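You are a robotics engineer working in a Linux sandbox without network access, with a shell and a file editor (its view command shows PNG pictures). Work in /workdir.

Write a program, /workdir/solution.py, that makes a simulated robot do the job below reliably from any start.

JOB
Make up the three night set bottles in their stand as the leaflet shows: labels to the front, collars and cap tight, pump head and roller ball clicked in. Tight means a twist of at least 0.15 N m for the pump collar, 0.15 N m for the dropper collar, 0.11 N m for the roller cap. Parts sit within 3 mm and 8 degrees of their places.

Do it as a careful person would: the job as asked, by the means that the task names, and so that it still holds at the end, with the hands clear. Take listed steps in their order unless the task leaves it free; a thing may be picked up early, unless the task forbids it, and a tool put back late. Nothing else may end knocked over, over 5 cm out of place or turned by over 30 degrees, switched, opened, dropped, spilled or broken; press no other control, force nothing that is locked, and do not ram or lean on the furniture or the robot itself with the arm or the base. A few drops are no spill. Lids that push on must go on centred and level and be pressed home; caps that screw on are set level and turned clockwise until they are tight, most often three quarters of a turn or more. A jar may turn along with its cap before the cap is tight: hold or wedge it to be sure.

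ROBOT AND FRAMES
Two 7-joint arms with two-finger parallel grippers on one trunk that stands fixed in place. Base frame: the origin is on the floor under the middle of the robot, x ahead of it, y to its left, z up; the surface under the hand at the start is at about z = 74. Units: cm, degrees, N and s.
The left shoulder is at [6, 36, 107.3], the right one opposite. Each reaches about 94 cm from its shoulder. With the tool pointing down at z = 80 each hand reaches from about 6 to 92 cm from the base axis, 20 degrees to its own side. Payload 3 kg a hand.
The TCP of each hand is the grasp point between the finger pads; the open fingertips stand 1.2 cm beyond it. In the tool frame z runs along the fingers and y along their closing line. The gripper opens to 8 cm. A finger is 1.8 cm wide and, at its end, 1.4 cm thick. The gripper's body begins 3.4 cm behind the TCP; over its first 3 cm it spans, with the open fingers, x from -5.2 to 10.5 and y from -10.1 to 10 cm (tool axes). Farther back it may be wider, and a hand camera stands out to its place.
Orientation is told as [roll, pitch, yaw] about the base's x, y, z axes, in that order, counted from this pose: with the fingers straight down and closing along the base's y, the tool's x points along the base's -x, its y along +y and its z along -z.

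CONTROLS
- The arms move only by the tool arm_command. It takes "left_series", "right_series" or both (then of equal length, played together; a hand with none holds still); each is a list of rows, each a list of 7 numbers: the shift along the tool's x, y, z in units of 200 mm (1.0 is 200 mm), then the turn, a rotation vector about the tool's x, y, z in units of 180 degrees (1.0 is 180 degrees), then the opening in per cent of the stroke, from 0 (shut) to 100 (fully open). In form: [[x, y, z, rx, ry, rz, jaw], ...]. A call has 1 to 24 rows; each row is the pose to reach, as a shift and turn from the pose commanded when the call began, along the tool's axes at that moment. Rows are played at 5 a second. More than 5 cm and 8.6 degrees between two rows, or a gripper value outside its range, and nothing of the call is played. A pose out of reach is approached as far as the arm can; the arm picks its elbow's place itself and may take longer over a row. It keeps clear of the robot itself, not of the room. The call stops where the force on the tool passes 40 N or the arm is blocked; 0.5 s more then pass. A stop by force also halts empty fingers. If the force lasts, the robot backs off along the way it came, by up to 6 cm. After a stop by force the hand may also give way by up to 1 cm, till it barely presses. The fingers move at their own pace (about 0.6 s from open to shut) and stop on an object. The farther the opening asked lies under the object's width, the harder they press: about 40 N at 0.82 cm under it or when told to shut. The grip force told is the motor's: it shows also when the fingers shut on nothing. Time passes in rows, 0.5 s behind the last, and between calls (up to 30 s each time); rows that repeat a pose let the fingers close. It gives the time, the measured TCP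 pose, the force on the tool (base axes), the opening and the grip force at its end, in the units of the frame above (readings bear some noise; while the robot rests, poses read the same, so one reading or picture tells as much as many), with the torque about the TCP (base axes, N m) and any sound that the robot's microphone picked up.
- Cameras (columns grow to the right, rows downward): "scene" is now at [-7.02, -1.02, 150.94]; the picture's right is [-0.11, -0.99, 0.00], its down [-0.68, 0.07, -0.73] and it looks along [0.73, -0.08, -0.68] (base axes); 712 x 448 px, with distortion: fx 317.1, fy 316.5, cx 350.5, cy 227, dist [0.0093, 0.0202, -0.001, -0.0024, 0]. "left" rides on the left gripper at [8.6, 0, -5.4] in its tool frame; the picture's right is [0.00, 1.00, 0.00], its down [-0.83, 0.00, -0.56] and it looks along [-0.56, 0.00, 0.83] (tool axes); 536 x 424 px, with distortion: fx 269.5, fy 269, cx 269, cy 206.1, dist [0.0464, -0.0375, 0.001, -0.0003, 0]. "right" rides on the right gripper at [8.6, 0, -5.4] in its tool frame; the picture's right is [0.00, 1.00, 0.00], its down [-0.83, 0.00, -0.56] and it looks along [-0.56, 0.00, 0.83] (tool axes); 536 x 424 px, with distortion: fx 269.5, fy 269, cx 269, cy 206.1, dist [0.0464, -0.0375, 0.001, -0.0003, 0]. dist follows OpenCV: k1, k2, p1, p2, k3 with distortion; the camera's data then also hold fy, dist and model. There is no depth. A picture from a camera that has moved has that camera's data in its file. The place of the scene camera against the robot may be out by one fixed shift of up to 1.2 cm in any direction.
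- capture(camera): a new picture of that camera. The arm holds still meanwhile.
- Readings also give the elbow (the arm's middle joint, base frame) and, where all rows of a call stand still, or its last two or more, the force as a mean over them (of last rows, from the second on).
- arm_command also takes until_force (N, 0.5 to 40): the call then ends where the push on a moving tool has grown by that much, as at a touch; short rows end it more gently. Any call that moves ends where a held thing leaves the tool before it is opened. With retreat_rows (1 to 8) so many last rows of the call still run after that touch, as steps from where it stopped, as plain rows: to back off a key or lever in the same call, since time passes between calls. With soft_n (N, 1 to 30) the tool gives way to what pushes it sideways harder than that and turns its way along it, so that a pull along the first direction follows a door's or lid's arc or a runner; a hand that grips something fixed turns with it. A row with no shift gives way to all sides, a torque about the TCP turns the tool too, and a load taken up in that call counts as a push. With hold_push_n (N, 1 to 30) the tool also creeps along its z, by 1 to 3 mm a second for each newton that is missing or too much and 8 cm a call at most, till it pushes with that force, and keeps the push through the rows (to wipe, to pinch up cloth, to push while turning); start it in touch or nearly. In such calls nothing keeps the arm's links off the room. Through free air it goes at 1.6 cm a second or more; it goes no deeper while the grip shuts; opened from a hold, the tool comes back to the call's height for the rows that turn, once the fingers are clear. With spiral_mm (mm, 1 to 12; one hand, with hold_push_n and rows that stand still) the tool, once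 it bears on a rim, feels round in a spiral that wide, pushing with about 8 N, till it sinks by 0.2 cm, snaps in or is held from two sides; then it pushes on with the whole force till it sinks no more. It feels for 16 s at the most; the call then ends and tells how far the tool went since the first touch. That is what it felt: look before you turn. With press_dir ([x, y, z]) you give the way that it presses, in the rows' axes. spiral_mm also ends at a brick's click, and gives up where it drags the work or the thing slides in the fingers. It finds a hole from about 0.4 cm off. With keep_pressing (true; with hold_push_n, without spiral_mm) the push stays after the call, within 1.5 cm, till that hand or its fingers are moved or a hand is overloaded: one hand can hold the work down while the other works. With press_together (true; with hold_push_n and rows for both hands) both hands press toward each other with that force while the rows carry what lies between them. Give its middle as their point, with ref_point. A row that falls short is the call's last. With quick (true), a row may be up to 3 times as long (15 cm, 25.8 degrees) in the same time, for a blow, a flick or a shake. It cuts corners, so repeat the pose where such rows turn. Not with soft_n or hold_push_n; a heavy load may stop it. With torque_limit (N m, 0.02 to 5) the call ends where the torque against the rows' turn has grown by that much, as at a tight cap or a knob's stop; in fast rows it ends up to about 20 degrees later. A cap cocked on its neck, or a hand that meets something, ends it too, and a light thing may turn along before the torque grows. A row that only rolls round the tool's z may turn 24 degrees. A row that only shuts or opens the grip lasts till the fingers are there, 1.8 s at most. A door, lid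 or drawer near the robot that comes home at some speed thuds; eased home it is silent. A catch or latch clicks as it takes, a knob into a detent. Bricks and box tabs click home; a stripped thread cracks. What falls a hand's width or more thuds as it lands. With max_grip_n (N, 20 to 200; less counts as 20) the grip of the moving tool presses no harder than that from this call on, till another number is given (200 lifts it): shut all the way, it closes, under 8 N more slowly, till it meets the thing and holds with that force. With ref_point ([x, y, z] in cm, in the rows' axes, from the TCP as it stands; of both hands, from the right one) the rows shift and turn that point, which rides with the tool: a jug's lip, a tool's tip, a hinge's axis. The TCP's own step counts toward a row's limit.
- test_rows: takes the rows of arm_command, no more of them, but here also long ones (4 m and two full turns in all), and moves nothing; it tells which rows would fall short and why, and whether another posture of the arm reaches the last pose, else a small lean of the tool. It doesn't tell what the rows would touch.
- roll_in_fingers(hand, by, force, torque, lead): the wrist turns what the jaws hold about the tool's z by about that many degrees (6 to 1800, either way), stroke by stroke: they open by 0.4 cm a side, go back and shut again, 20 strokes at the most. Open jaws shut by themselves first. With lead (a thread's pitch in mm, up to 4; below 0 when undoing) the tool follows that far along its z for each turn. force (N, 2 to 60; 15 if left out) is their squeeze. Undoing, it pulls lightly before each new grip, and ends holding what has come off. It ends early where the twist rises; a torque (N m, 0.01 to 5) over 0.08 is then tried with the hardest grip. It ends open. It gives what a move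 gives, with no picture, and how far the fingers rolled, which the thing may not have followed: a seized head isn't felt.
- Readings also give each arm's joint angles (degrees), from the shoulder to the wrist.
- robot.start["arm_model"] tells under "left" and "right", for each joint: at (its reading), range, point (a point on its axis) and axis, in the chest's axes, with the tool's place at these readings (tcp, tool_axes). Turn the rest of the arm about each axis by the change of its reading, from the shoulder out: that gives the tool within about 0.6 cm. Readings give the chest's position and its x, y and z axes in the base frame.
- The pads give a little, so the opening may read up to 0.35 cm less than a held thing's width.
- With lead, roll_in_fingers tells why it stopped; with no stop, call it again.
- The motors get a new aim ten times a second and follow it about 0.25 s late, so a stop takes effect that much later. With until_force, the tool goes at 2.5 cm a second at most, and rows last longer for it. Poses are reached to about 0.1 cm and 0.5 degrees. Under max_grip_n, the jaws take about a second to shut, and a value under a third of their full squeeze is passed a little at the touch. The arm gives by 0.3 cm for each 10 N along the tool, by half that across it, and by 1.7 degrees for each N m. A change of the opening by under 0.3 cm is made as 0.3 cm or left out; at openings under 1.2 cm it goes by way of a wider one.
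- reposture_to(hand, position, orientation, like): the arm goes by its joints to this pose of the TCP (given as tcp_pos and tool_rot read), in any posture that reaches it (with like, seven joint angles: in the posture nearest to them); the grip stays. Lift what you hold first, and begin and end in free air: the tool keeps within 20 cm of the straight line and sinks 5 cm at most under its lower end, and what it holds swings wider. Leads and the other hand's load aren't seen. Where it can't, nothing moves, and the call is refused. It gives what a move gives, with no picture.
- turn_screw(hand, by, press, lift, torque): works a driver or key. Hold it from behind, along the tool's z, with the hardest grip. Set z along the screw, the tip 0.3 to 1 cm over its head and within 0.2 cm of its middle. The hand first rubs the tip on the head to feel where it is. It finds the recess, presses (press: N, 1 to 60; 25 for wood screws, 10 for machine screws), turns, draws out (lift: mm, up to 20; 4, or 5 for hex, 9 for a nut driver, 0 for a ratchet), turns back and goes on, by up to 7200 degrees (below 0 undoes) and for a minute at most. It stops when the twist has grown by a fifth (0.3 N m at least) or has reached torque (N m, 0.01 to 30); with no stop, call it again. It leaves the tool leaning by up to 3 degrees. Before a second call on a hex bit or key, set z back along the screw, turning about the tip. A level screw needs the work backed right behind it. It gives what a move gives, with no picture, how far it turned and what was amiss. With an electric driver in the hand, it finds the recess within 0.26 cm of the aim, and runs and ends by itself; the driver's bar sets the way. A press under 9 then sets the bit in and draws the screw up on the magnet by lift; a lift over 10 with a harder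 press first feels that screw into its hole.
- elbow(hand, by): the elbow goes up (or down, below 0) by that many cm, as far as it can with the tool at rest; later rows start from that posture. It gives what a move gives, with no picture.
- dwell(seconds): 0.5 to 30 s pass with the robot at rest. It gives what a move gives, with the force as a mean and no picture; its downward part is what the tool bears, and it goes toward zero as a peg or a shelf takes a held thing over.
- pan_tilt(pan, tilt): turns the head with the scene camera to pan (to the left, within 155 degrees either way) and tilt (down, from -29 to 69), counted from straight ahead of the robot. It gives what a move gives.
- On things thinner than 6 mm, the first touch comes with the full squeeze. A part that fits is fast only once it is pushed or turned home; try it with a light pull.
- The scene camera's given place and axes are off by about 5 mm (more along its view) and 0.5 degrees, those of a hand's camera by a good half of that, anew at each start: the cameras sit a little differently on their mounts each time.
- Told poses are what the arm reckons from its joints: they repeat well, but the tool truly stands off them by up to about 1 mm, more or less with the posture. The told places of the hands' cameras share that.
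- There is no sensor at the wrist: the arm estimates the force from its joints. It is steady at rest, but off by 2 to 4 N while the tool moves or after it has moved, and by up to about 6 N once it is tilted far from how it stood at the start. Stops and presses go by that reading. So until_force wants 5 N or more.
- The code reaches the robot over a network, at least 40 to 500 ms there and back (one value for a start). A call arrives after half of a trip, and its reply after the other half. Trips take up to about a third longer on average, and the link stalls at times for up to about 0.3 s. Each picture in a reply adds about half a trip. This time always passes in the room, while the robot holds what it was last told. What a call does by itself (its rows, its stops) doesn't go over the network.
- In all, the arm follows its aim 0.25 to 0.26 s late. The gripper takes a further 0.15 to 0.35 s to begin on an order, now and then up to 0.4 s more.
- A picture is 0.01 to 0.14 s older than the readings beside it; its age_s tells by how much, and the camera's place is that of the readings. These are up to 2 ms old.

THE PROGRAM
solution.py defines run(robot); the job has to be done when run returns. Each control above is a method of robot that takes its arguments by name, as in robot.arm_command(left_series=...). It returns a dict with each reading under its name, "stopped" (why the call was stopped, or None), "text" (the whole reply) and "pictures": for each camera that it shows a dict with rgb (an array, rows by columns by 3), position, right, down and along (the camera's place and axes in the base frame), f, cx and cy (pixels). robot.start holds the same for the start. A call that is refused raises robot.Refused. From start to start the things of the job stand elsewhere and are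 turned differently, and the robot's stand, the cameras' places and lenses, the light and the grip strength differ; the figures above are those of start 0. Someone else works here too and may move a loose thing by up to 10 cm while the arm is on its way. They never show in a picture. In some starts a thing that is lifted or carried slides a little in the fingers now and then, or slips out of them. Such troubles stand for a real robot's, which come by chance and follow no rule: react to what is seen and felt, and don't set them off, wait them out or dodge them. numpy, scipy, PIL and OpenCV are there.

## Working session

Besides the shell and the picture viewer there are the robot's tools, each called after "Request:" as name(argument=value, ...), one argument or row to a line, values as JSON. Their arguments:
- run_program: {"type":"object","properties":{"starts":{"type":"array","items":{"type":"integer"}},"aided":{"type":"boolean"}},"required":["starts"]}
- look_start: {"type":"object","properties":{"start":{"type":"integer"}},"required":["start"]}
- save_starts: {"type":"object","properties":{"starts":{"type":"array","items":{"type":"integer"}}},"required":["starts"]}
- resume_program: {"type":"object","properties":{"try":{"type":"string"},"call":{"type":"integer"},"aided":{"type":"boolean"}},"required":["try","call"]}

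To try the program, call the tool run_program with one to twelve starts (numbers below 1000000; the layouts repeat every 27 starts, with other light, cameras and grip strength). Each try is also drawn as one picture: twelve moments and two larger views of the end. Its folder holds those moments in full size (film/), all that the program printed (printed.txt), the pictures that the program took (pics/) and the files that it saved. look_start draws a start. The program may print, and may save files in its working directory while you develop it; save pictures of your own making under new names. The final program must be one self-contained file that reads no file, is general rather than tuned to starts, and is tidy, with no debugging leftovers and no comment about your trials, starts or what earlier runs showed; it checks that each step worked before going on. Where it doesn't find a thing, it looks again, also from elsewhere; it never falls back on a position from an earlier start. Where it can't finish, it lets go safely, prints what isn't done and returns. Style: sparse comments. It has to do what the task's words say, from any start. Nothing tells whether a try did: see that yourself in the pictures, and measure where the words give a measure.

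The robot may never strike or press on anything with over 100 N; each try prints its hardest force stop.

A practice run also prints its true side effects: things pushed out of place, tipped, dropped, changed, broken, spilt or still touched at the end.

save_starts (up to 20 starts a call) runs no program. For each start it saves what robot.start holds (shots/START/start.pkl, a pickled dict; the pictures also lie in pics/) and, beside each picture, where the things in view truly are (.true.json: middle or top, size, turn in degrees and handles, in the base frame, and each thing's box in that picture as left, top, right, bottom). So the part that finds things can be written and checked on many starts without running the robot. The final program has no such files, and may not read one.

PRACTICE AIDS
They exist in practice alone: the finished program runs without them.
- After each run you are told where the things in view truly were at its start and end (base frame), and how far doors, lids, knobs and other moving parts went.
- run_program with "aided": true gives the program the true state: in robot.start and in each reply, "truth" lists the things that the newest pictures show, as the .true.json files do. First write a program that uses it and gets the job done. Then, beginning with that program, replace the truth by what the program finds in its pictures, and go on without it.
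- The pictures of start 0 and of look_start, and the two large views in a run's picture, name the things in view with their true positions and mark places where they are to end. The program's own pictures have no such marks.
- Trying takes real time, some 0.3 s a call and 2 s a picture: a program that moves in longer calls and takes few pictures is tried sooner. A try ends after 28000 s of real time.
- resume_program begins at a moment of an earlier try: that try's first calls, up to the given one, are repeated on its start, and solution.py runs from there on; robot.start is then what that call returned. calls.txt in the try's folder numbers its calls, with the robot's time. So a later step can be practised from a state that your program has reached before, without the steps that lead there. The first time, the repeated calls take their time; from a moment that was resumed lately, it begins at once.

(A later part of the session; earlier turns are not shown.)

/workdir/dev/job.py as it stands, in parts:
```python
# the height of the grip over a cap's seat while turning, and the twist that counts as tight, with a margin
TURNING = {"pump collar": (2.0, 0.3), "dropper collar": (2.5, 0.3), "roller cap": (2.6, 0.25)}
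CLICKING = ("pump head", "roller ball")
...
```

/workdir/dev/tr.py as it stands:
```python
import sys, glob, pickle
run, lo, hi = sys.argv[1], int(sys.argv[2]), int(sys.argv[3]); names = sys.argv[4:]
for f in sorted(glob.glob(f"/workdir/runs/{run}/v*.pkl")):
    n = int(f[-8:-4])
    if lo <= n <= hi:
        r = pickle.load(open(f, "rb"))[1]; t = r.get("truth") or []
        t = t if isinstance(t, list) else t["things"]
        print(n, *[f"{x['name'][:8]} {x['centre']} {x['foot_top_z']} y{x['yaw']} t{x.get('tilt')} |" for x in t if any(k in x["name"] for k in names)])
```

View /workdir/m.png

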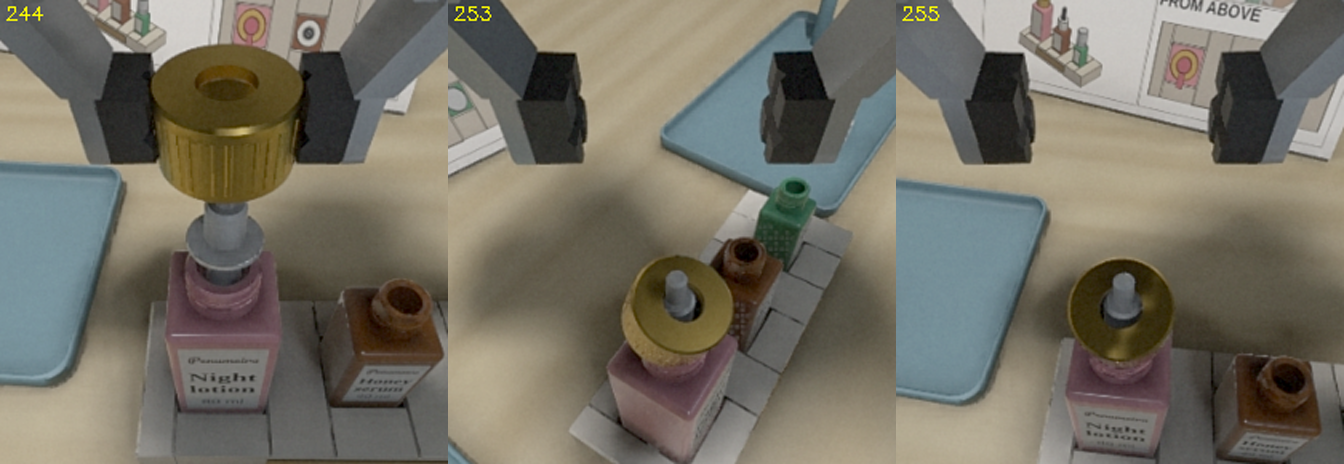

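```bash
cd /workdir/runs; for s in 56 57 58 60 64; do echo "=== $s"; awk '/== fit_part roller ball/{f=1} f' 088_start$s/log.txt | grep -a "\] [-=!]\|snap" | grep -av "track_stand\|still_there\|thread_left\|stroke\|find_things" | cut -c1-175 | awk '/check_load/{c++; if(c>4) next} {print}' | sed '/fit_part roller cap/q' | head -22; done
```

```text
=== 56
[1810] == fit_part roller ball
[1816] -- inspect roller ball eye gel [68.84  1.11 74.77] e[-0.06  0.01 -0.03] eyaw 0.6 tilt 0.3/0 fit[0.64]
[1820] -- measure roller ball [ 74.56 -28.99  75.39] e[-0.04 -0.09 -0.01] tilt 0.0/0 fit[0.62] like[0.47]
[1827] -- pick roller ball right yaw -0 pitch 0 gap 1.34
[1830] -- check_load roller ball True [68.89  1.06 86.16] e[-0.11 -0.04  0.26] tilt 1.2/0 fit[0.48]
[1836] -- check_load roller ball False [68.91  1.11 82.44] e[-0.09 -0.09  0.24] tilt 0.1/1 fit[0.38]
[1840] -- check_load roller ball False [68.87  1.15 82.44] e[-0.03 -0.05  0.24] tilt 0.1/1 fit[0.4]
[1846] -- check_load roller ball False [68.87  1.07 82.4 ] e[-0.03 -0.03  0.3 ] tilt 0.1/1 fit[0.39]
=== 57
[775] == fit_part roller ball
[780] -- inspect roller ball eye gel [72.41 -1.75 74.83] e[-0.09  0.05  0.03] eyaw 0.4 tilt 0.8/0 fit[0.69]
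[784] -- measure roller ball [ 72.64 -32.24  75.48] e[0.04 0.06 0.08] tilt 0.0/0 fit[0.73] like[0.37]
[791] -- pick roller ball right yaw -0 pitch -0 gap 1.36
[794] -- check_load roller ball True [72.42 -1.84 86.08] e[0.02 0.06 0.28] tilt 2.6/0 fit[0.39]
[799] -- check_load roller ball False [72.53 -1.78 82.5 ] e[0.03 0.12 0.3 ] tilt 0.3/3 fit[0.35]
[803] -- check_load roller ball False [72.52 -1.76 82.49] e[0.02 0.04 0.29] tilt 0.3/3 fit[0.36]
[807] -- check_load roller ball False [72.46 -1.8  82.48] e[-0.04  0.1   0.38] tilt 0.4/2 fit[0.33]
[865] -- FAILED lower {}
[865] !! the roller ball doesn't go in
[865] == let_go
[866] == put_down
[874] -- lower roller ball left -0.36 [-0.16  0.17 -0.36]
[876] == fit_part roller ball
[880] -- inspect roller ball eye gel [72.42 -1.74 74.83] e[0.02 0.06 0.03] eyaw 0.4 tilt 0.1/0 fit[0.76]
[884] -- measure roller ball [ 72.73 -32.15  75.12] e[ 0.13  0.15 -0.28] tilt 9.7/0 fit[0.56] like[0.38]
[886] -- FAILED pick roller ball {}
[886] !! the roller ball has moved
[886] == let_go
[886] == fit_part roller ball
[890] -- inspect roller ball eye gel [72.44 -1.73 74.83] e[0.04 0.07 0.03] eyaw 0.6 tilt 0.1/0 fit[0.79]
[894] -- measure roller ball [ 72.68 -32.15  75.12] e[ 0.08  0.15 -0.28] tilt 9.7/0 fit[0.54] like[0.39]
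=== 58
[1129] == fit_part roller ball
[1134] -- inspect roller ball eye gel [ 66.57 -10.89  74.7 ] e[-0.13  0.01 -0.1 ] eyaw 0.8 tilt 0.3/0 fit[0.7]
[1138] -- measure roller ball [ 69.87 -42.66  75.3 ] e[-0.03  0.04 -0.1 ] tilt 0.0/0 fit[0.78] like[0.28]
[1145] -- pick roller ball right yaw -0 pitch 0 gap 1.34
[1148] -- check_load roller ball False [ 66.75 -10.91  85.85] e[ 0.05 -0.01 -0.15] tilt 0.1/0 fit[0.59]
[1151] -- lower roller ball left 0.15 [0.06 0.01 0.15]
[1151] == click_in roller ball
[1152]   1708s r arm_24 {'until_force': 22} p[ 66.72 -10.85  83.4 ] r[0.0, -0.2, 43.8] F[-1.6, -1.2, 0.4] Tz0.09 g1.34/35.3 heard: snap stopped in row 16 (right hand): the for
[1158] -- inspect roller ball eye gel [ 66.56 -10.94  74.7 ] e[-0.04 -0.04 -0.1 ] eyaw -0.1 tilt 0.6/0 | roller  [ 66.68 -10.9   81.89] e[ 0.08 -0.   -0.11] tilt 0.5/0 fit[0.6
[1158] -- sits roller ball True miss [-0.06 -0.04 -0.25] [ 66.56 -11.02  81.64] e[-0.04 -0.12 -0.36] tilt 1.1/0 fit[0.45]
[1158] == fit_part roller cap
=== 60
[642] == fit_part roller ball
[647] -- inspect roller ball eye gel [67.14 -9.46 74.79] e[-0.06  0.04 -0.01] eyaw 0.1 tilt 0.5/0 fit[0.65]
[651] -- measure roller ball [ 74.21 -40.89  75.38] e[ 0.11  0.01 -0.02] tilt 0.0/0 fit[0.74] like[0.5]
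[657] -- pick roller ball right yaw 0 pitch 0 gap 1.38
[660] -- check_load roller ball False [67.29 -9.52 85.82] e[ 0.09 -0.02  0.02] tilt 0.3/0 fit[0.32]
[664] -- lower roller ball left 0.12 [0.04 0.01 0.12]
[664] == click_in roller ball
[665]   1036s r arm_24 {'until_force': 22} p[67.25 -9.45 83.47] r[-0.1, -0.1, -39.0] F[0.1, 0.7, 3.0] Tz0.0 g1.38/31.6 heard: snap stopped in row 14 (right hand): the force on
[671] -- inspect roller ball eye gel [67.05 -9.5  74.79] e[-0.05 -0.1  -0.01] eyaw 0.6 tilt 1.2/0 | roller  [67.19 -9.51 81.97] e[ 0.09 -0.11 -0.03] tilt 0.4/0 fit[0.69, 0.5]
[671] -- sits roller ball True miss [-0.1  -0.03  0.14] [67.09 -9.49 82.13] e[-0.01 -0.09  0.13] tilt 0.3/0 fit[0.6]
[671] == fit_part roller cap
=== 64
[1277] == fit_part roller ball
[1282] -- inspect roller ball eye gel [67.29 -9.82 74.76] e[-0.01 -0.02 -0.04] eyaw 0.5 tilt 0.4/0 fit[0.74]
[1286] -- measure roller ball [ 76.1 -42.2  75.4] e[-0. -0. -0.] tilt 0.0/0 fit[0.76] like[0.39]
[1292] -- pick roller ball right yaw -0 pitch -0 gap 1.37
[1295] -- check_load roller ball True [67.13 -9.98 86.23] e[-0.07 -0.08  0.33] tilt 2.5/0 fit[0.48]
[1301] -- check_load roller ball False [67.28 -9.87 82.48] e[-0.02 -0.07  0.38] tilt 0.4/1 fit[0.47]
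[1307] -- check_load roller ball False [67.25 -9.83 82.46] e[-0.05 -0.03  0.36] tilt 0.1/1 fit[0.27]
[1311] -- check_load roller ball False [67.29 -9.91 82.46] e[-0.01 -0.01  0.36] tilt 0.1/1 fit[0.47]
[1365] -- FAILED lower {}
[1365] !! the roller ball doesn't go in
[1365] == let_go
[1366] == put_down
[1385] -- lower roller ball left 0.08 [0.09 0.03 0.08]
[1387] == fit_part roller ball
[1391] -- inspect roller ball eye gel [67.24 -9.81 74.76] e[-0.06 -0.01 -0.04] eyaw 0.1 tilt 0.1/0 fit[0.71]
[1395] -- measure roller ball [ 76.21 -42.14  75.46] e[ 0.01 -0.04  0.06] tilt 3.4/0 fit[0.76] like[0.36]
[1401] -- pick roller ball right yaw 0 pitch -3 gap 1.37
[1413] -- lower roller ball left 0.23 [0.09 0.02 0.23]
[1413] == click_in roller ball
[1414]   1801s r arm_24 {'until_force': 22} p[67.4  -9.78 83.44] r[0.2, -0.7, 34.3] F[0.3, 1.2, -0.6] Tz0.29 g1.37/29.2 heard: snap stopped in row 17 (right hand): the force o
[1420] -- inspect roller ball eye gel [67.15 -9.79 74.76] e[-0.05  0.01 -0.04] eyaw 0.0 tilt 1.0/0 | roller  [67.26 -9.8  82.04] e[0.06 0.   0.04] tilt 1.0/0 fit[0.7, 0.62]
[1420] -- sits roller ball True miss [-0.04  0.    0.14] [67.23 -9.82 82.09] e[ 0.03 -0.02  0.09] tilt 1.1/0 fit[0.73]
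```

```bash
cd /workdir/runs; awk '/== fit_part roller cap/{f=1} f' 088_start64/log.txt | sed '/isn.t on its thread/q' > /tmp/a.txt; grep -a "\] [-=!]" /tmp/a.txt | grep -av "track_stand\|still_there" | cut -c1-150 | head -60
```

```text
[1420] == fit_part roller cap
[1424] -- inspect roller cap eye gel [67.14 -9.8  74.76] e[-0.06 -0.   -0.04] eyaw -0.2 tilt 1.4/0 | roller  [67.25 -9.83 82.08] e[ 0.05 -0.03  0.08] 
[1428] -- measure roller cap [ 79.84 -34.73  74.41] e[0.04 0.07 0.01] tilt 0.0/0 fit[0.65] like[0.47]
[1434] -- pick roller cap right yaw -15 pitch -0 gap 2.34
[1438] -- check_load roller cap False [67.37 -9.82 85.02] e[ 0.07 -0.02  0.02] tilt 0.1/0 fit[0.84]
[1443] -- lower roller cap left 0.76 [0.01 0.03 0.76]
[1445] == screw roller cap
[1450] -- inspect roller cap eye gel [67.14 -9.84 74.76] e[-0.16 -0.04 -0.04] eyaw 0.0 tilt 1.8/0 | roller  [67.19 -9.95 82.13] e[-0.11 -0.15  0.13] t
[1459] -- stroke roller cap (150, 11, 0.25) 135 False Tz 0.35 
[1460] -- thread_left roller cap 0.80 true [67.3, -9.8, 83.0] y-176.0 t0 stand -101.0 fit[0.84]
[1468] -- stroke roller cap (150, 11, 0.25) 135 False Tz 0.13 
[1469] -- thread_left roller cap 0.70 true [67.3, -9.8, 82.9] y50.0 t0 stand -101.0 fit[0.85]
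[1476] -- stroke roller cap (150, 11, 0.25) 135 False Tz 0.18 
[1477] -- thread_left roller cap 0.61 true [67.3, -9.8, 82.8] y-85.0 t0 stand -101.0 fit[0.84]
[1487] -- stroke roller cap (150, 11, 0.25) 135 False Tz 0.22 
[1488] -- thread_left roller cap 0.51 true [67.3, -9.8, 82.7] y140.0 t0 stand -101.0 fit[0.85]
[1499] -- stroke roller cap (150, 11, 0.25) 135 False Tz 0.0 
[1500] -- thread_left roller cap 0.39 true [67.3, -9.7, 82.6] y5.0 t0 stand -101.0 fit[0.83]
[1509] -- stroke roller cap (150, 11, 0.25) 135 False Tz 0.16 
[1510] -- thread_left roller cap 0.30 true [67.3, -9.7, 82.5] y-130.0 t0 stand -101.0 fit[0.85]
[1516] -- stroke roller cap (150, 11, 0.25) 89 True Tz 0.2 
[1517] -- thread_left roller cap 0.20 true [67.3, -9.8, 82.4] y142.0 t0 stand -101.0 fit[0.66]
[1524] -- stroke roller cap (150, 11, 0.25) 8 True Tz 0.08 
[1525] -- thread_left roller cap 0.27 true [67.3, -9.8, 82.4] y140.0 t0 stand -101.0 fit[0.5]
[1531] -- stroke roller cap (150, 11, 0.25) 9 True Tz 0.12 
[1532] -- thread_left roller cap 0.29 true [67.3, -9.8, 82.4] y141.0 t0 stand -101.0 fit[0.31]
[1539] -- stroke roller cap (150, 11, 0.25) 5 True Tz 0.18 
[1540] -- thread_left roller cap 0.30 true [67.3, -9.7, 82.4] y140.0 t0 stand -101.0 fit[0.82]
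[1545] -- stroke roller cap (150, 11, 0.25) 26 True Tz 0.18 
[1546] -- thread_left roller cap 0.28 true [67.3, -9.7, 82.4] y138.0 t0 stand -101.0 fit[0.8]
[1554] -- stroke roller cap (150, 11, 0.25) 4 True Tz 0.16 
[1555] -- thread_left roller cap 0.28 true [67.3, -9.8, 82.4] y141.0 t0 stand -101.0 fit[0.28]
[1562] -- stroke roller cap (150, 11, 0.25) 4 True Tz 0.21 
[1563] -- thread_left roller cap 0.29 true [67.3, -9.8, 82.4] y140.0 t0 stand -101.0 fit[0.81]
[1569] -- stroke roller cap (150, 11, 0.25) 5 True Tz 0.18 
[1570] -- thread_left roller cap 0.28 true [67.3, -9.8, 82.4] y141.0 t0 stand -101.0 fit[0.78]
[1578] -- stroke roller cap (150, 11, 0.25) 7 True Tz 0.24 
[1579] -- thread_left roller cap 0.29 true [67.3, -9.8, 82.4] y141.0 t0 stand -101.0 fit[0.84]
[1586] -- stroke roller cap (150, 11, 0.25) 6 True Tz 0.03 
[1587] -- thread_left roller cap 0.28 true [67.3, -9.8, 82.4] y141.0 t0 stand -101.0 fit[0.79]
[1594] -- stroke roller cap (150, 11, 0.25) 5 True Tz 0.18 
[1595] -- thread_left roller cap 0.29 true [67.3, -9.8, 82.4] y140.0 t0 stand -101.0 fit[0.32]
[1602] -- stroke roller cap (150, 11, 0.25) 5 True Tz 0.11 
[1603] -- thread_left roller cap 0.26 true [67.3, -9.8, 82.4] y140.0 t0 stand -101.0 fit[0.82]
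[1610] -- stroke roller cap (150, 11, 0.25) 5 True Tz 0.24 
[1611] -- thread_left roller cap 0.28 true [67.3, -9.8, 82.4] y141.0 t0 stand -101.0 fit[0.31]
[1618] -- stroke roller cap (150, 11, 0.25) 4 True Tz 0.19 
[1619] -- thread_left roller cap 0.27 true [67.3, -9.8, 82.4] y141.0 t0 stand -101.0 fit[0.7]
[1625] -- stroke roller cap (150, 11, 0.25) 25 True Tz 0.18 
[1626] -- thread_left roller cap 0.53 true [67.0, -10.0, 82.5] y138.0 t4 stand -101.0 fit[0.17]
[1634] -- stroke roller cap (25, 18, 1.0) 25 False Tz 0.33 
[1635] -- thread_left roller cap 0.55 true [66.9, -10.0, 82.5] y138.0 t4 stand -101.0 fit[0.14]
[1635] !! the roller cap isn't on its thread
```

```bash
cd /workdir/runs; awk '/== fit_part dropper collar/{f=1} f' 088_start56/log.txt | sed '/== fit_part roller ball/q' | grep -a "stroke\|thread_left\|!!" | cut -c1-120 | sed 's/dropper collar//; s/true \[[^]]*, \([0-9.]*\)\]/z\1/' | paste - - | cut -c1-170 | sed -n '1,18p;38,48p'
```

```text
[1450] -- stroke  (150, 11, 0.3) 105 False Tz -0.16 	[1451] -- thread_left  0.98 z83.1 y-137.0 t0 stand -94.0 fit[0.35]
[1459] -- stroke  (150, 11, 0.3) 100 False Tz -0.11 	[1460] -- thread_left  0.78 z83.0 y125.0 t0 stand -94.0 fit[0.49]
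[1467] -- stroke  (150, 11, 0.3) 105 False Tz -0.02 	[1468] -- thread_left  0.74 z83.0 y22.0 t0 stand -94.0 fit[0.16]
[1477] -- stroke  (150, 11, 0.3) 105 False Tz -0.02 	[1478] -- thread_left  0.73 z82.9 y-83.0 t0 stand -94.0 fit[0.35]
[1485] -- stroke  (150, 11, 0.3) 100 False Tz 0.02 	[1486] -- thread_left  0.49 z82.8 y179.0 t0 stand -94.0 fit[0.25]
[1494] -- stroke  (150, 11, 0.3) 105 False Tz -0.18 	[1495] -- thread_left  0.42 z82.7 y74.0 t0 stand -94.0 fit[0.67]
[1502] -- stroke  (150, 11, 0.3) 105 False Tz -0.16 	[1508] -- thread_left  0.23 z82.6 y-33.0 t0 stand -94.0 fit[0.74]
[1518] -- stroke  (150, 11, 0.3) 100 False Tz -0.02 	[1519] -- thread_left  0.36 z82.5 y-133.0 t0 stand -94.0 fit[0.19]
[1527] -- stroke  (150, 11, 0.3) 93 True Tz -0.18 	[1528] -- thread_left  0.20 z82.5 y140.0 t0 stand -94.0 fit[0.63]
[1534] -- stroke  (150, 11, 0.3) 10 True Tz -0.12 	[1535] -- thread_left  0.28 z82.5 y140.0 t0 stand -94.0 fit[0.6]
[1541] -- stroke  (150, 11, 0.3) 6 True Tz -0.05 	[1542] -- thread_left  0.39 z82.5 y139.0 t0 stand -94.0 fit[0.56]
[1547] -- stroke  (150, 11, 0.3) 6 True Tz -0.12 	[1548] -- thread_left  0.31 z82.5 y141.0 t0 stand -94.0 fit[0.53]
[1555] -- stroke  (150, 11, 0.3) 5 True Tz -0.1 	[1556] -- thread_left  0.30 z82.5 y141.0 t0 stand -94.0 fit[0.59]
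[1563] -- stroke  (150, 11, 0.3) 6 True Tz -0.13 	[1564] -- thread_left  0.31 z82.5 y142.0 t0 stand -94.0 fit[0.58]
[1570] -- stroke  (150, 11, 0.3) 22 True Tz -0.07 	[1571] -- thread_left  0.38 z82.5 y139.0 t0 stand -94.0 fit[0.58]
[1579] -- stroke  (150, 11, 0.3) 7 True Tz -0.08 	[1580] -- thread_left  0.31 z82.5 y139.0 t0 stand -94.0 fit[0.52]
[1590] -- stroke  (150, 11, 0.3) 5 True Tz -0.18 	[1591] -- thread_left  0.30 z82.5 y140.0 t0 stand -94.0 fit[0.59]
[1598] -- stroke  (150, 11, 0.3) 26 True Tz -0.08 	[1599] -- thread_left  0.36 z82.5 y137.0 t0 stand -94.0 fit[0.51]
[1763] -- stroke  (150, 11, 0.3) 5 True Tz -0.07 	[1764] -- thread_left  0.30 z82.5 y133.0 t0 stand -94.0 fit[0.53]
[1772] -- stroke  (150, 11, 0.3) 5 True Tz -0.15 	[1773] -- thread_left  0.28 z82.5 y133.0 t0 stand -94.0 fit[0.56]
[1780] -- stroke  (150, 11, 0.3) 5 True Tz -0.02 	[1781] -- thread_left  0.29 z82.5 y133.0 t0 stand -94.0 fit[0.6]
[1781] !! the  doesn't get tight	[1795] -- stroke  (150, 11, 0.3) 3 True Tz -0.02 snap
[1796] -- thread_left  0.06 z82.5 y132.0 t0 stand -94.0 fit[0.49]	[1802] -- stroke  (150, 11, 0.3) 29 True Tz -0.03 snap
[1803] -- thread_left  0.16 z82.5 y133.0 t0 stand -94.0 fit[0.15]	[1809] -- stroke  (150, 11, 0.3) 6 True Tz -0.12 snap
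[1810] -- thread_left  0.05 z82.5 y133.0 t0 stand -94.0 fit[0.56]	
```

```bash
cd /workdir/runs; sed -n '/^\[1618\] -- stroke/,/^\[1650\]/p' 088_start64/log.txt | grep -av capture | cut -c1-185; cd ../dev; python3 tr.py 088_start64 1619 1660 "eye gel" "roller cap" | cut -c1-150
```

```text
[1618] -- stroke roller cap (150, 11, 0.25) 4 True Tz 0.19 
[1619] -- track_stand True [68.37 -3.86 74.  ] e[-0.13  0.04  0.  ] eyaw 0.1 tilt 0.0/0 fit[0.78]
[1619] -- thread_left roller cap 0.27 true [67.3, -9.8, 82.4] y141.0 t0 stand -101.0 fit[0.7]
[1620]   2074s r arm_1  p[67.38 -9.61 83.19] r[0.4, 0.1, 148.2] F[1.9, 0.1, -1.7] Tz0.32 g3.38/0.1
[1621]   2075s r arm_2  p[67.32 -9.7  83.15] r[0.4, 0.1, 148.1] F[1.1, 0.1, -1.1] Tz0.38 g3.38/0.0
[1622]   2076s r arm_4 {'max_grip_n': 40} p[67.33 -9.7  83.15] r[0.4, 0.2, 148.1] F[1.1, -0.1, -1.2] Tz0.38 g2.38/29.0
[1623]   2078s r arm_3  p[67.38 -9.71 83.14] r[0.5, 0.1, 148.1] F[-2.7, -1.9, 10.6] Tz0.35 g2.38/29.0
[1624]   2080s r arm_20 {'torque_limit': 0.25} p[67.36 -9.76 83.09] r[0.4, 0.4, 123.2] F[0.8, 0.1, 1.0] Tz0.18 g2.32/28.8 stopped in row 5 (right hand): the torque grew by the amount as
[1625]   2081s r arm_3  p[67.38 -9.76 83.06] r[0.4, 0.3, 123.2] F[1.3, 0.9, -1.5] Tz0.16 g3.4/0.1
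[1625] -- stroke roller cap (150, 11, 0.25) 25 True Tz 0.18 
[1626] -- track_stand True [68.42 -3.9  74.01] e[-0.08 -0.    0.01] eyaw 0.1 tilt 0.0/0 fit[0.83]
[1626] -- thread_left roller cap 0.53 true [67.0, -10.0, 82.5] y138.0 t4 stand -101.0 fit[0.17]
[1627]   2082s r arm_2  p[67.41 -9.68 83.09] r[0.7, 0.0, 148.4] F[2.0, 0.8, 0.1] Tz0.17 g3.38/0.1
[1628]   2084s r arm_2  p[67.38 -9.76 83.2 ] r[-0.1, 0.1, 148.0] F[-0.8, 0.9, -0.4] Tz0.07 g3.4/0.1
[1629]   2084s r arm_2  p[67.38 -9.72 83.2 ] r[-0.1, 0.1, 148.1] F[1.2, 2.2, -0.6] Tz0.12 g3.4/0.2
[1630]   2086s r arm_4 {'max_grip_n': 40} p[67.38 -9.72 83.16] r[0.0, 0.2, 148.1] F[0.3, 1.7, -1.2] Tz0.17 g2.32/29.3
[1631]   2088s r arm_4  p[67.41 -9.71 83.08] r[0.2, 0.1, 148.1] F[-5.8, -2.7, 18.3] Tz0.24 g2.32/28.9
[1632]   2089s r arm_4 {'torque_limit': 1.0} p[67.39 -9.7  83.07] r[0.2, 0.3, 123.4] F[-5.9, -3.9, 18.8] Tz0.33 g2.32/29.3
[1633]   2090s r arm_3  p[67.34 -9.72 83.07] r[0.1, 0.4, 123.1] F[-0.8, -1.1, 3.6] Tz0.16 g2.32/29.1
[1634]   2092s r arm_3  p[67.35 -9.71 83.08] r[0.1, 0.4, 123.2] F[1.6, 0.9, -0.7] Tz0.14 g3.4/0.1
[1634] -- stroke roller cap (25, 18, 1.0) 25 False Tz 0.33 
[1635] -- track_stand True [68.41 -3.86 74.04] e[-0.09  0.04  0.04] eyaw 0.1 tilt 0.0/0 fit[0.84]
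[1635] -- thread_left roller cap 0.55 true [66.9, -10.0, 82.5] y138.0 t4 stand -101.0 fit[0.14]
[1635] !! the roller cap isn't on its thread
[1635] == let_go
[1635] == fit_part roller cap
[1636]   2094s r arm_2  p[67.33 -9.75 86.85] r[0.1, 0.4, 123.1] F[2.4, 1.0, -2.1] Tz0.07 g3.4/0.0
[1637]   2098s r arm_14  p[68.43 -8.67 90.2 ] r[0.1, -0.4, 45.1] F[1.5, 0.0, -3.6] Tz0.01 g3.4/0.1
[1639]   2101s r arm_12  p[ 68.72 -10.31  90.06] r[0.1, 0.1, -18.7] F[0.8, 0.8, -1.8] Tz0.19 g3.4/0.0
[1640] -- track_stand True [68.45 -3.89 74.04] e[-0.05  0.01  0.04] eyaw 0.3 tilt 0.0/0 fit[0.62]
[1640] -- inspect roller cap eye gel [67.2  -9.72 74.76] e[-1.7   0.08 -7.04] eyaw 142.8 tilt 1.3/0 | roller  [67.27 -9.82 82.05] e[-0.03 -0.02  0.05] tilt 1.3/0 STALE fit[0.33, 0.23]
[1641]   2104s r arm_12  p[68.55 -8.63 92.07] r[-0.2, 0.2, 45.0] F[1.1, 1.0, -1.1] Tz0.1 g3.4/0.1
[1643]   2107s r arm_11  p[ 68.89 -10.16  92.02] r[0.1, 0.1, -15.2] F[1.3, 0.4, -0.8] Tz0.24 g3.4/0.1
[1644] -- FAILED measure roller cap {'fit': [0.24], 'likeness': [0.02]}
[1644] !! the roller cap is no longer where it was
[1644] == let_go
[1644] == fit_part roller cap
[1644] == search roller cap
[1645]   2109s r arm_6  p[ 61.39  -4.85 100.02] r[-0.3, -0.3, 0.1] F[1.3, 0.1, -2.4] Tz0.04 g3.4/0.1
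[1647]   2112s r arm_9  p[65.44 -6.96 94.54] r[-0.1, 0.3, -50.3] F[1.4, -0.7, -1.8] Tz0.29 g3.4/0.0
[1649]   2116s r arm_18  p[ 65.58 -12.82  94.58] r[0.2, 0.0, 50.6] F[0.8, 1.0, -0.7] Tz0.16 g3.4/0.0
1619 eye gel  [67.3, -9.8, 78.4] [74.8, 82.0] y-99.0 t0 | roller c [67.3, -9.8, 82.4] [80.8, 84.0] y141.0 t0 |
1626 eye gel  [67.2, -9.9, 78.5] [74.8, 82.2] y-102.0 t4 | roller c [67.0, -10.0, 82.5] [80.8, 84.2] y138.0 t4 |
1635 eye gel  [67.2, -9.8, 78.5] [74.8, 82.2] y-102.0 t4 | roller c [66.9, -10.0, 82.5] [80.8, 84.2] y138.0 t4 |
1638 eye gel  [68.1, -8.2, 85.5] [81.9, 89.1] y180.0 t0 | roller c [68.1, -8.3, 89.5] [87.9, 91.1] y60.0 t0 |
1640 eye gel  [68.9, -9.8, 85.4] [81.8, 89.0] y116.0 t0 | roller c [68.9, -9.8, 89.4] [87.8, 91.0] y-4.0 t0 |
1642 eye gel  [68.2, -8.3, 87.4] [83.8, 91.0] y180.0 t0 | roller c [68.2, -8.2, 91.4] [89.8, 93.0] y60.0 t0 |
1644 eye gel  [69.1, -9.6, 87.4] [83.8, 91.0] y120.0 t0 | roller c [69.1, -9.6, 91.4] [89.8, 93.0] y0.0 t0 |
1646 eye gel  [61.4, -4.3, 95.3] [91.7, 98.9] y135.0 t0 | roller c [61.4, -4.3, 99.3] [97.7, 100.9] y15.0 t0 |
1648 eye gel  [65.9, -6.6, 89.8] [86.2, 93.4] y84.0 t0 | roller c [65.9, -6.6, 93.8] [92.2, 95.4] y-35.0 t0 |
1650 eye gel  [65.2, -12.4, 89.9] [86.3, 93.5] y-175.0 t0 | roller c [65.2, -12.4, 93.9] [92.3, 95.5] y65.0 t0 |
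1652 eye gel  [62.1, 3.5, 77.6] [74.0, 81.2] y132.0 t1 | roller c [62.1, 3.6, 81.6] [80.0, 83.3] y12.0 t1 |
1654 eye gel  [30.8, 45.4, 1.3] [0.0, 2.6] y-85.0 t90 | roller c [31.2, 41.4, 1.3] [-0.3, 2.9] y5.0 t90 |
1656 eye gel  [30.8, 45.4, 1.3] [0.0, 2.6] y-85.0 t90 | roller c [31.2, 41.4, 1.3] [-0.3, 2.9] y5.0 t90 |
1658 eye gel  [30.8, 45.4, 1.3] [0.0, 2.6] y-85.0 t90 | roller c [31.2, 41.4, 1.3] [-0.3, 2.9] y5.0 t90 |
1660 eye gel  [30.8, 45.4, 1.3] [0.0, 2.6] y-85.0 t90 | roller c [31.2, 41.4, 1.3] [-0.3, 2.9] y5.0 t90 |
```

```bash
cd /workdir/dev; for s in 56 57 58 60 62 64; do echo "== $s: $(grep -a 'measure pump head\|check_load pump head\|sits pump head' ../runs/088_start$s/log.txt | sed 's/.*-- \([a-z_]*\).*eyaw \([-0-9.]*\).*/\1 \2/' | tr '\n' ';') $(grep -a 'pick pump head' ../runs/088_start$s/log.txt | cut -d' ' -f6-)"; n=$(grep -a "measure pump head" ../runs/088_start$s/log.txt | tail -1 | sed 's/^\[\([0-9]*\)\].*/\1/'); python3 tr.py 088_start$s $n 3000 "pump head" "bottle stand" "pump stem" "pump collar" | awk 'NF>28{s=""; for(i=1;i<=NF;i++) if($i ~ /^y-?[0-9]/) s=s" "$i; if(s!=p) printf "%s:%s;", $1, s; p=s}' | sed 's/\.0//g; s/y//g' | cut -c1-420; echo; done
```

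```text
== 56: measure 1.1;check_load 1.0;sits 1.0; left yaw 71 pitch -0 gap 1.72
1355: -94 168 -38 -20;1364: -94 168 -38 -95;1451: -94 168 -38 -96;1460: -94 167 -38 -96;1495: -94 166 -38 -97;1556: -94 165 -38 -98;1621: -94 165 -38 -99;1629: -94 164 -38 -99;1703: -94 164 -38 -100;1711: -94 163 -38 -100;1781: -94 163 -38 -101;1796: -94 162 -38 -101;

== 57: measure 1.6;check_load 1.9;sits 1.5; left yaw 72 pitch -0 gap 1.72
577: -95 -136 120 -20;586: -95 -136 120 -96;597: -95 -135 121 -96;682: -95 -135 121 -95;752: -95 -134 121 -95;812: -95 -134 121 -94;1002: -95 -133 121 -94;

== 58: measure 1.2;check_load 1.4;sits 0.5; left yaw -113 pitch 0 gap 1.73
948: -91 -134 178 -24;957: -91 -134 178 -93;966: -91 -132 -179 -93;1036: -92 -132 -179 -93;1055: -92 -131 -179 -92;1213: -92 -130 -179 -92;1229: -91 -130 -179 -91;1276: -92 -130 -179 -91;

== 60: measure 1.0;check_load 1.1;sits 1.7; left yaw -109 pitch -0 gap 1.72
450: -84 -138 89 -20;459: -84 -138 89 -85;468: -84 -139 89 -85;545: -84 -139 89 -86;571: -84 -140 89 -86;581: -84 -140 89 -87;601: -84 -141 89 -87;619: -84 -141 89 -88;669: -84 -142 89 -88;712: -84 -142 89 -89;729: -84 -143 90 -89;737: -84 -143 90 -90;

== 62: measure 1.8;check_load 1.8;sits 0.8; left yaw -111 pitch -0 gap 1.74
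461: -90 -175 95 -23;471: -90 -175 95 -92;482: -90 -175 95 -93;

== 64: measure 1.6;check_load 2.2;sits 0.9; left yaw -109 pitch 0 gap 1.73
1095: -101 -67 -172 -20;1105: -101 -67 -172 -103;1114: -101 -69 -174 -103;1211: -101 -69 -174 -104;1244: -101 -70 -174 -104;1277: -101 -70 -174 -105;
```

```bash
cd /workdir/dev; grep -a "inspect dropper collar\|sits pump head\|inspect pump head" ../runs/088_start62/log.txt | cut -c1-400 | sed -n '2,5p'; grep -ah "snap" ../runs/088_start*/log.txt | grep -a "arm_" | cut -c1-130
```

```text
[484] -- inspect pump head lotion  [67.97  3.24 74.71] e[-0.13 -0.06 -0.09] eyaw -0.1 tilt 0.7/0 | pump st [68.1   3.27 84.83] e[-0.1  -0.03  0.03] tilt 2.1/0 | pump co [68.04  3.21 83.69] e[-0.06 -0.09  0.09] tilt 0.4/0 | pump he [68.16  3.19 86.27] e[ 0.01 -0.07 -0.03] eyaw 2.5 tilt 0.4/0 fit[0.78, 0.0, 0.79, 0.58]
[484] -- sits pump head True miss [-0.07 -0.03  0.05] [68.06  3.19 86.38] e[-0.09 -0.07  0.08] eyaw 0.8 tilt 0.3/0 fit[0.63]
[519] -- inspect dropper collar serum b [67.9  -3.2  74.78] e[-0.2  -0.1  -0.02] eyaw 0.0 tilt 2.3/0 | pipette [68.07 -3.25 82.88] e[ 0.07 -0.05  0.08] tilt 0.7/0 fit[0.63, 0.78]
[549] -- inspect dropper collar serum b [67.85 -3.19 74.78] e[-0.25 -0.09 -0.02] eyaw 0.0 tilt 2.4/0 | pipette [68.08 -3.14 82.86] e[-0.02 -0.04  0.06] tilt 0.4/0 | dropper [68.05 -3.14 82.48] e[-0.05 -0.04  0.18] tilt 0.2/0 fit[0.67, 0.73, 0.64]
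[1368]   1736s l arm_24 {'until_force': 22} p[69.91 13.52 87.69] r[-0.3, -0.5, -3.8] F[-1.4, -1.5, 4.0] Tz-0.06 g1.73/33.3 heard: 
[590]   834s l arm_8 {'until_force': 14} p[73.62 10.45 87.71] r[0.0, -0.3, -3.5] F[-2.1, 1.3, 17.0] Tz-0.12 g1.72/35.6 heard: snap
[909]   1287s r arm_24 {'until_force': 22} p[72.62 -1.6  83.28] r[0.0, -5.9, 25.4] F[-0.8, 0.3, 3.6] Tz0.0 g1.41/36.2 heard: snap 
[962]   1388s l arm_24 {'until_force': 22} p[66.97  1.45 87.7 ] r[-0.2, 0.2, 178.3] F[0.7, -1.4, 0.5] Tz-0.07 g1.73/35.3 heard: sn
[1152]   1708s r arm_24 {'until_force': 22} p[ 66.72 -10.85  83.4 ] r[0.0, -0.2, 43.8] F[-1.6, -1.2, 0.4] Tz0.09 g1.34/35.3 heard:
[464]   722s l arm_24 {'until_force': 22} p[66.1   2.91 87.53] r[-0.3, 0.0, -173.5] F[-2.2, 0.7, 3.8] Tz-0.17 g1.77/32.3 heard: sn
[665]   1036s r arm_24 {'until_force': 22} p[67.25 -9.45 83.47] r[-0.1, -0.1, -39.0] F[0.1, 0.7, 3.0] Tz0.0 g1.38/31.6 heard: snap
[478]   885s l arm_24 {'until_force': 22} p[68.2   3.19 87.49] r[0.4, 0.3, 179.4] F[-2.7, -1.0, 4.5] Tz0.05 g1.77/29.9 heard: snap
[1110]   1384s l arm_24 {'until_force': 22} p[69.82  2.23 87.46] r[-0.3, 0.5, 168.9] F[-0.7, -0.7, 2.0] Tz0.07 g1.77/29.0 heard: s
[1414]   1801s r arm_24 {'until_force': 22} p[67.4  -9.78 83.44] r[0.2, -0.7, 34.3] F[0.3, 1.2, -0.6] Tz0.29 g1.37/29.2 heard: sna
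```

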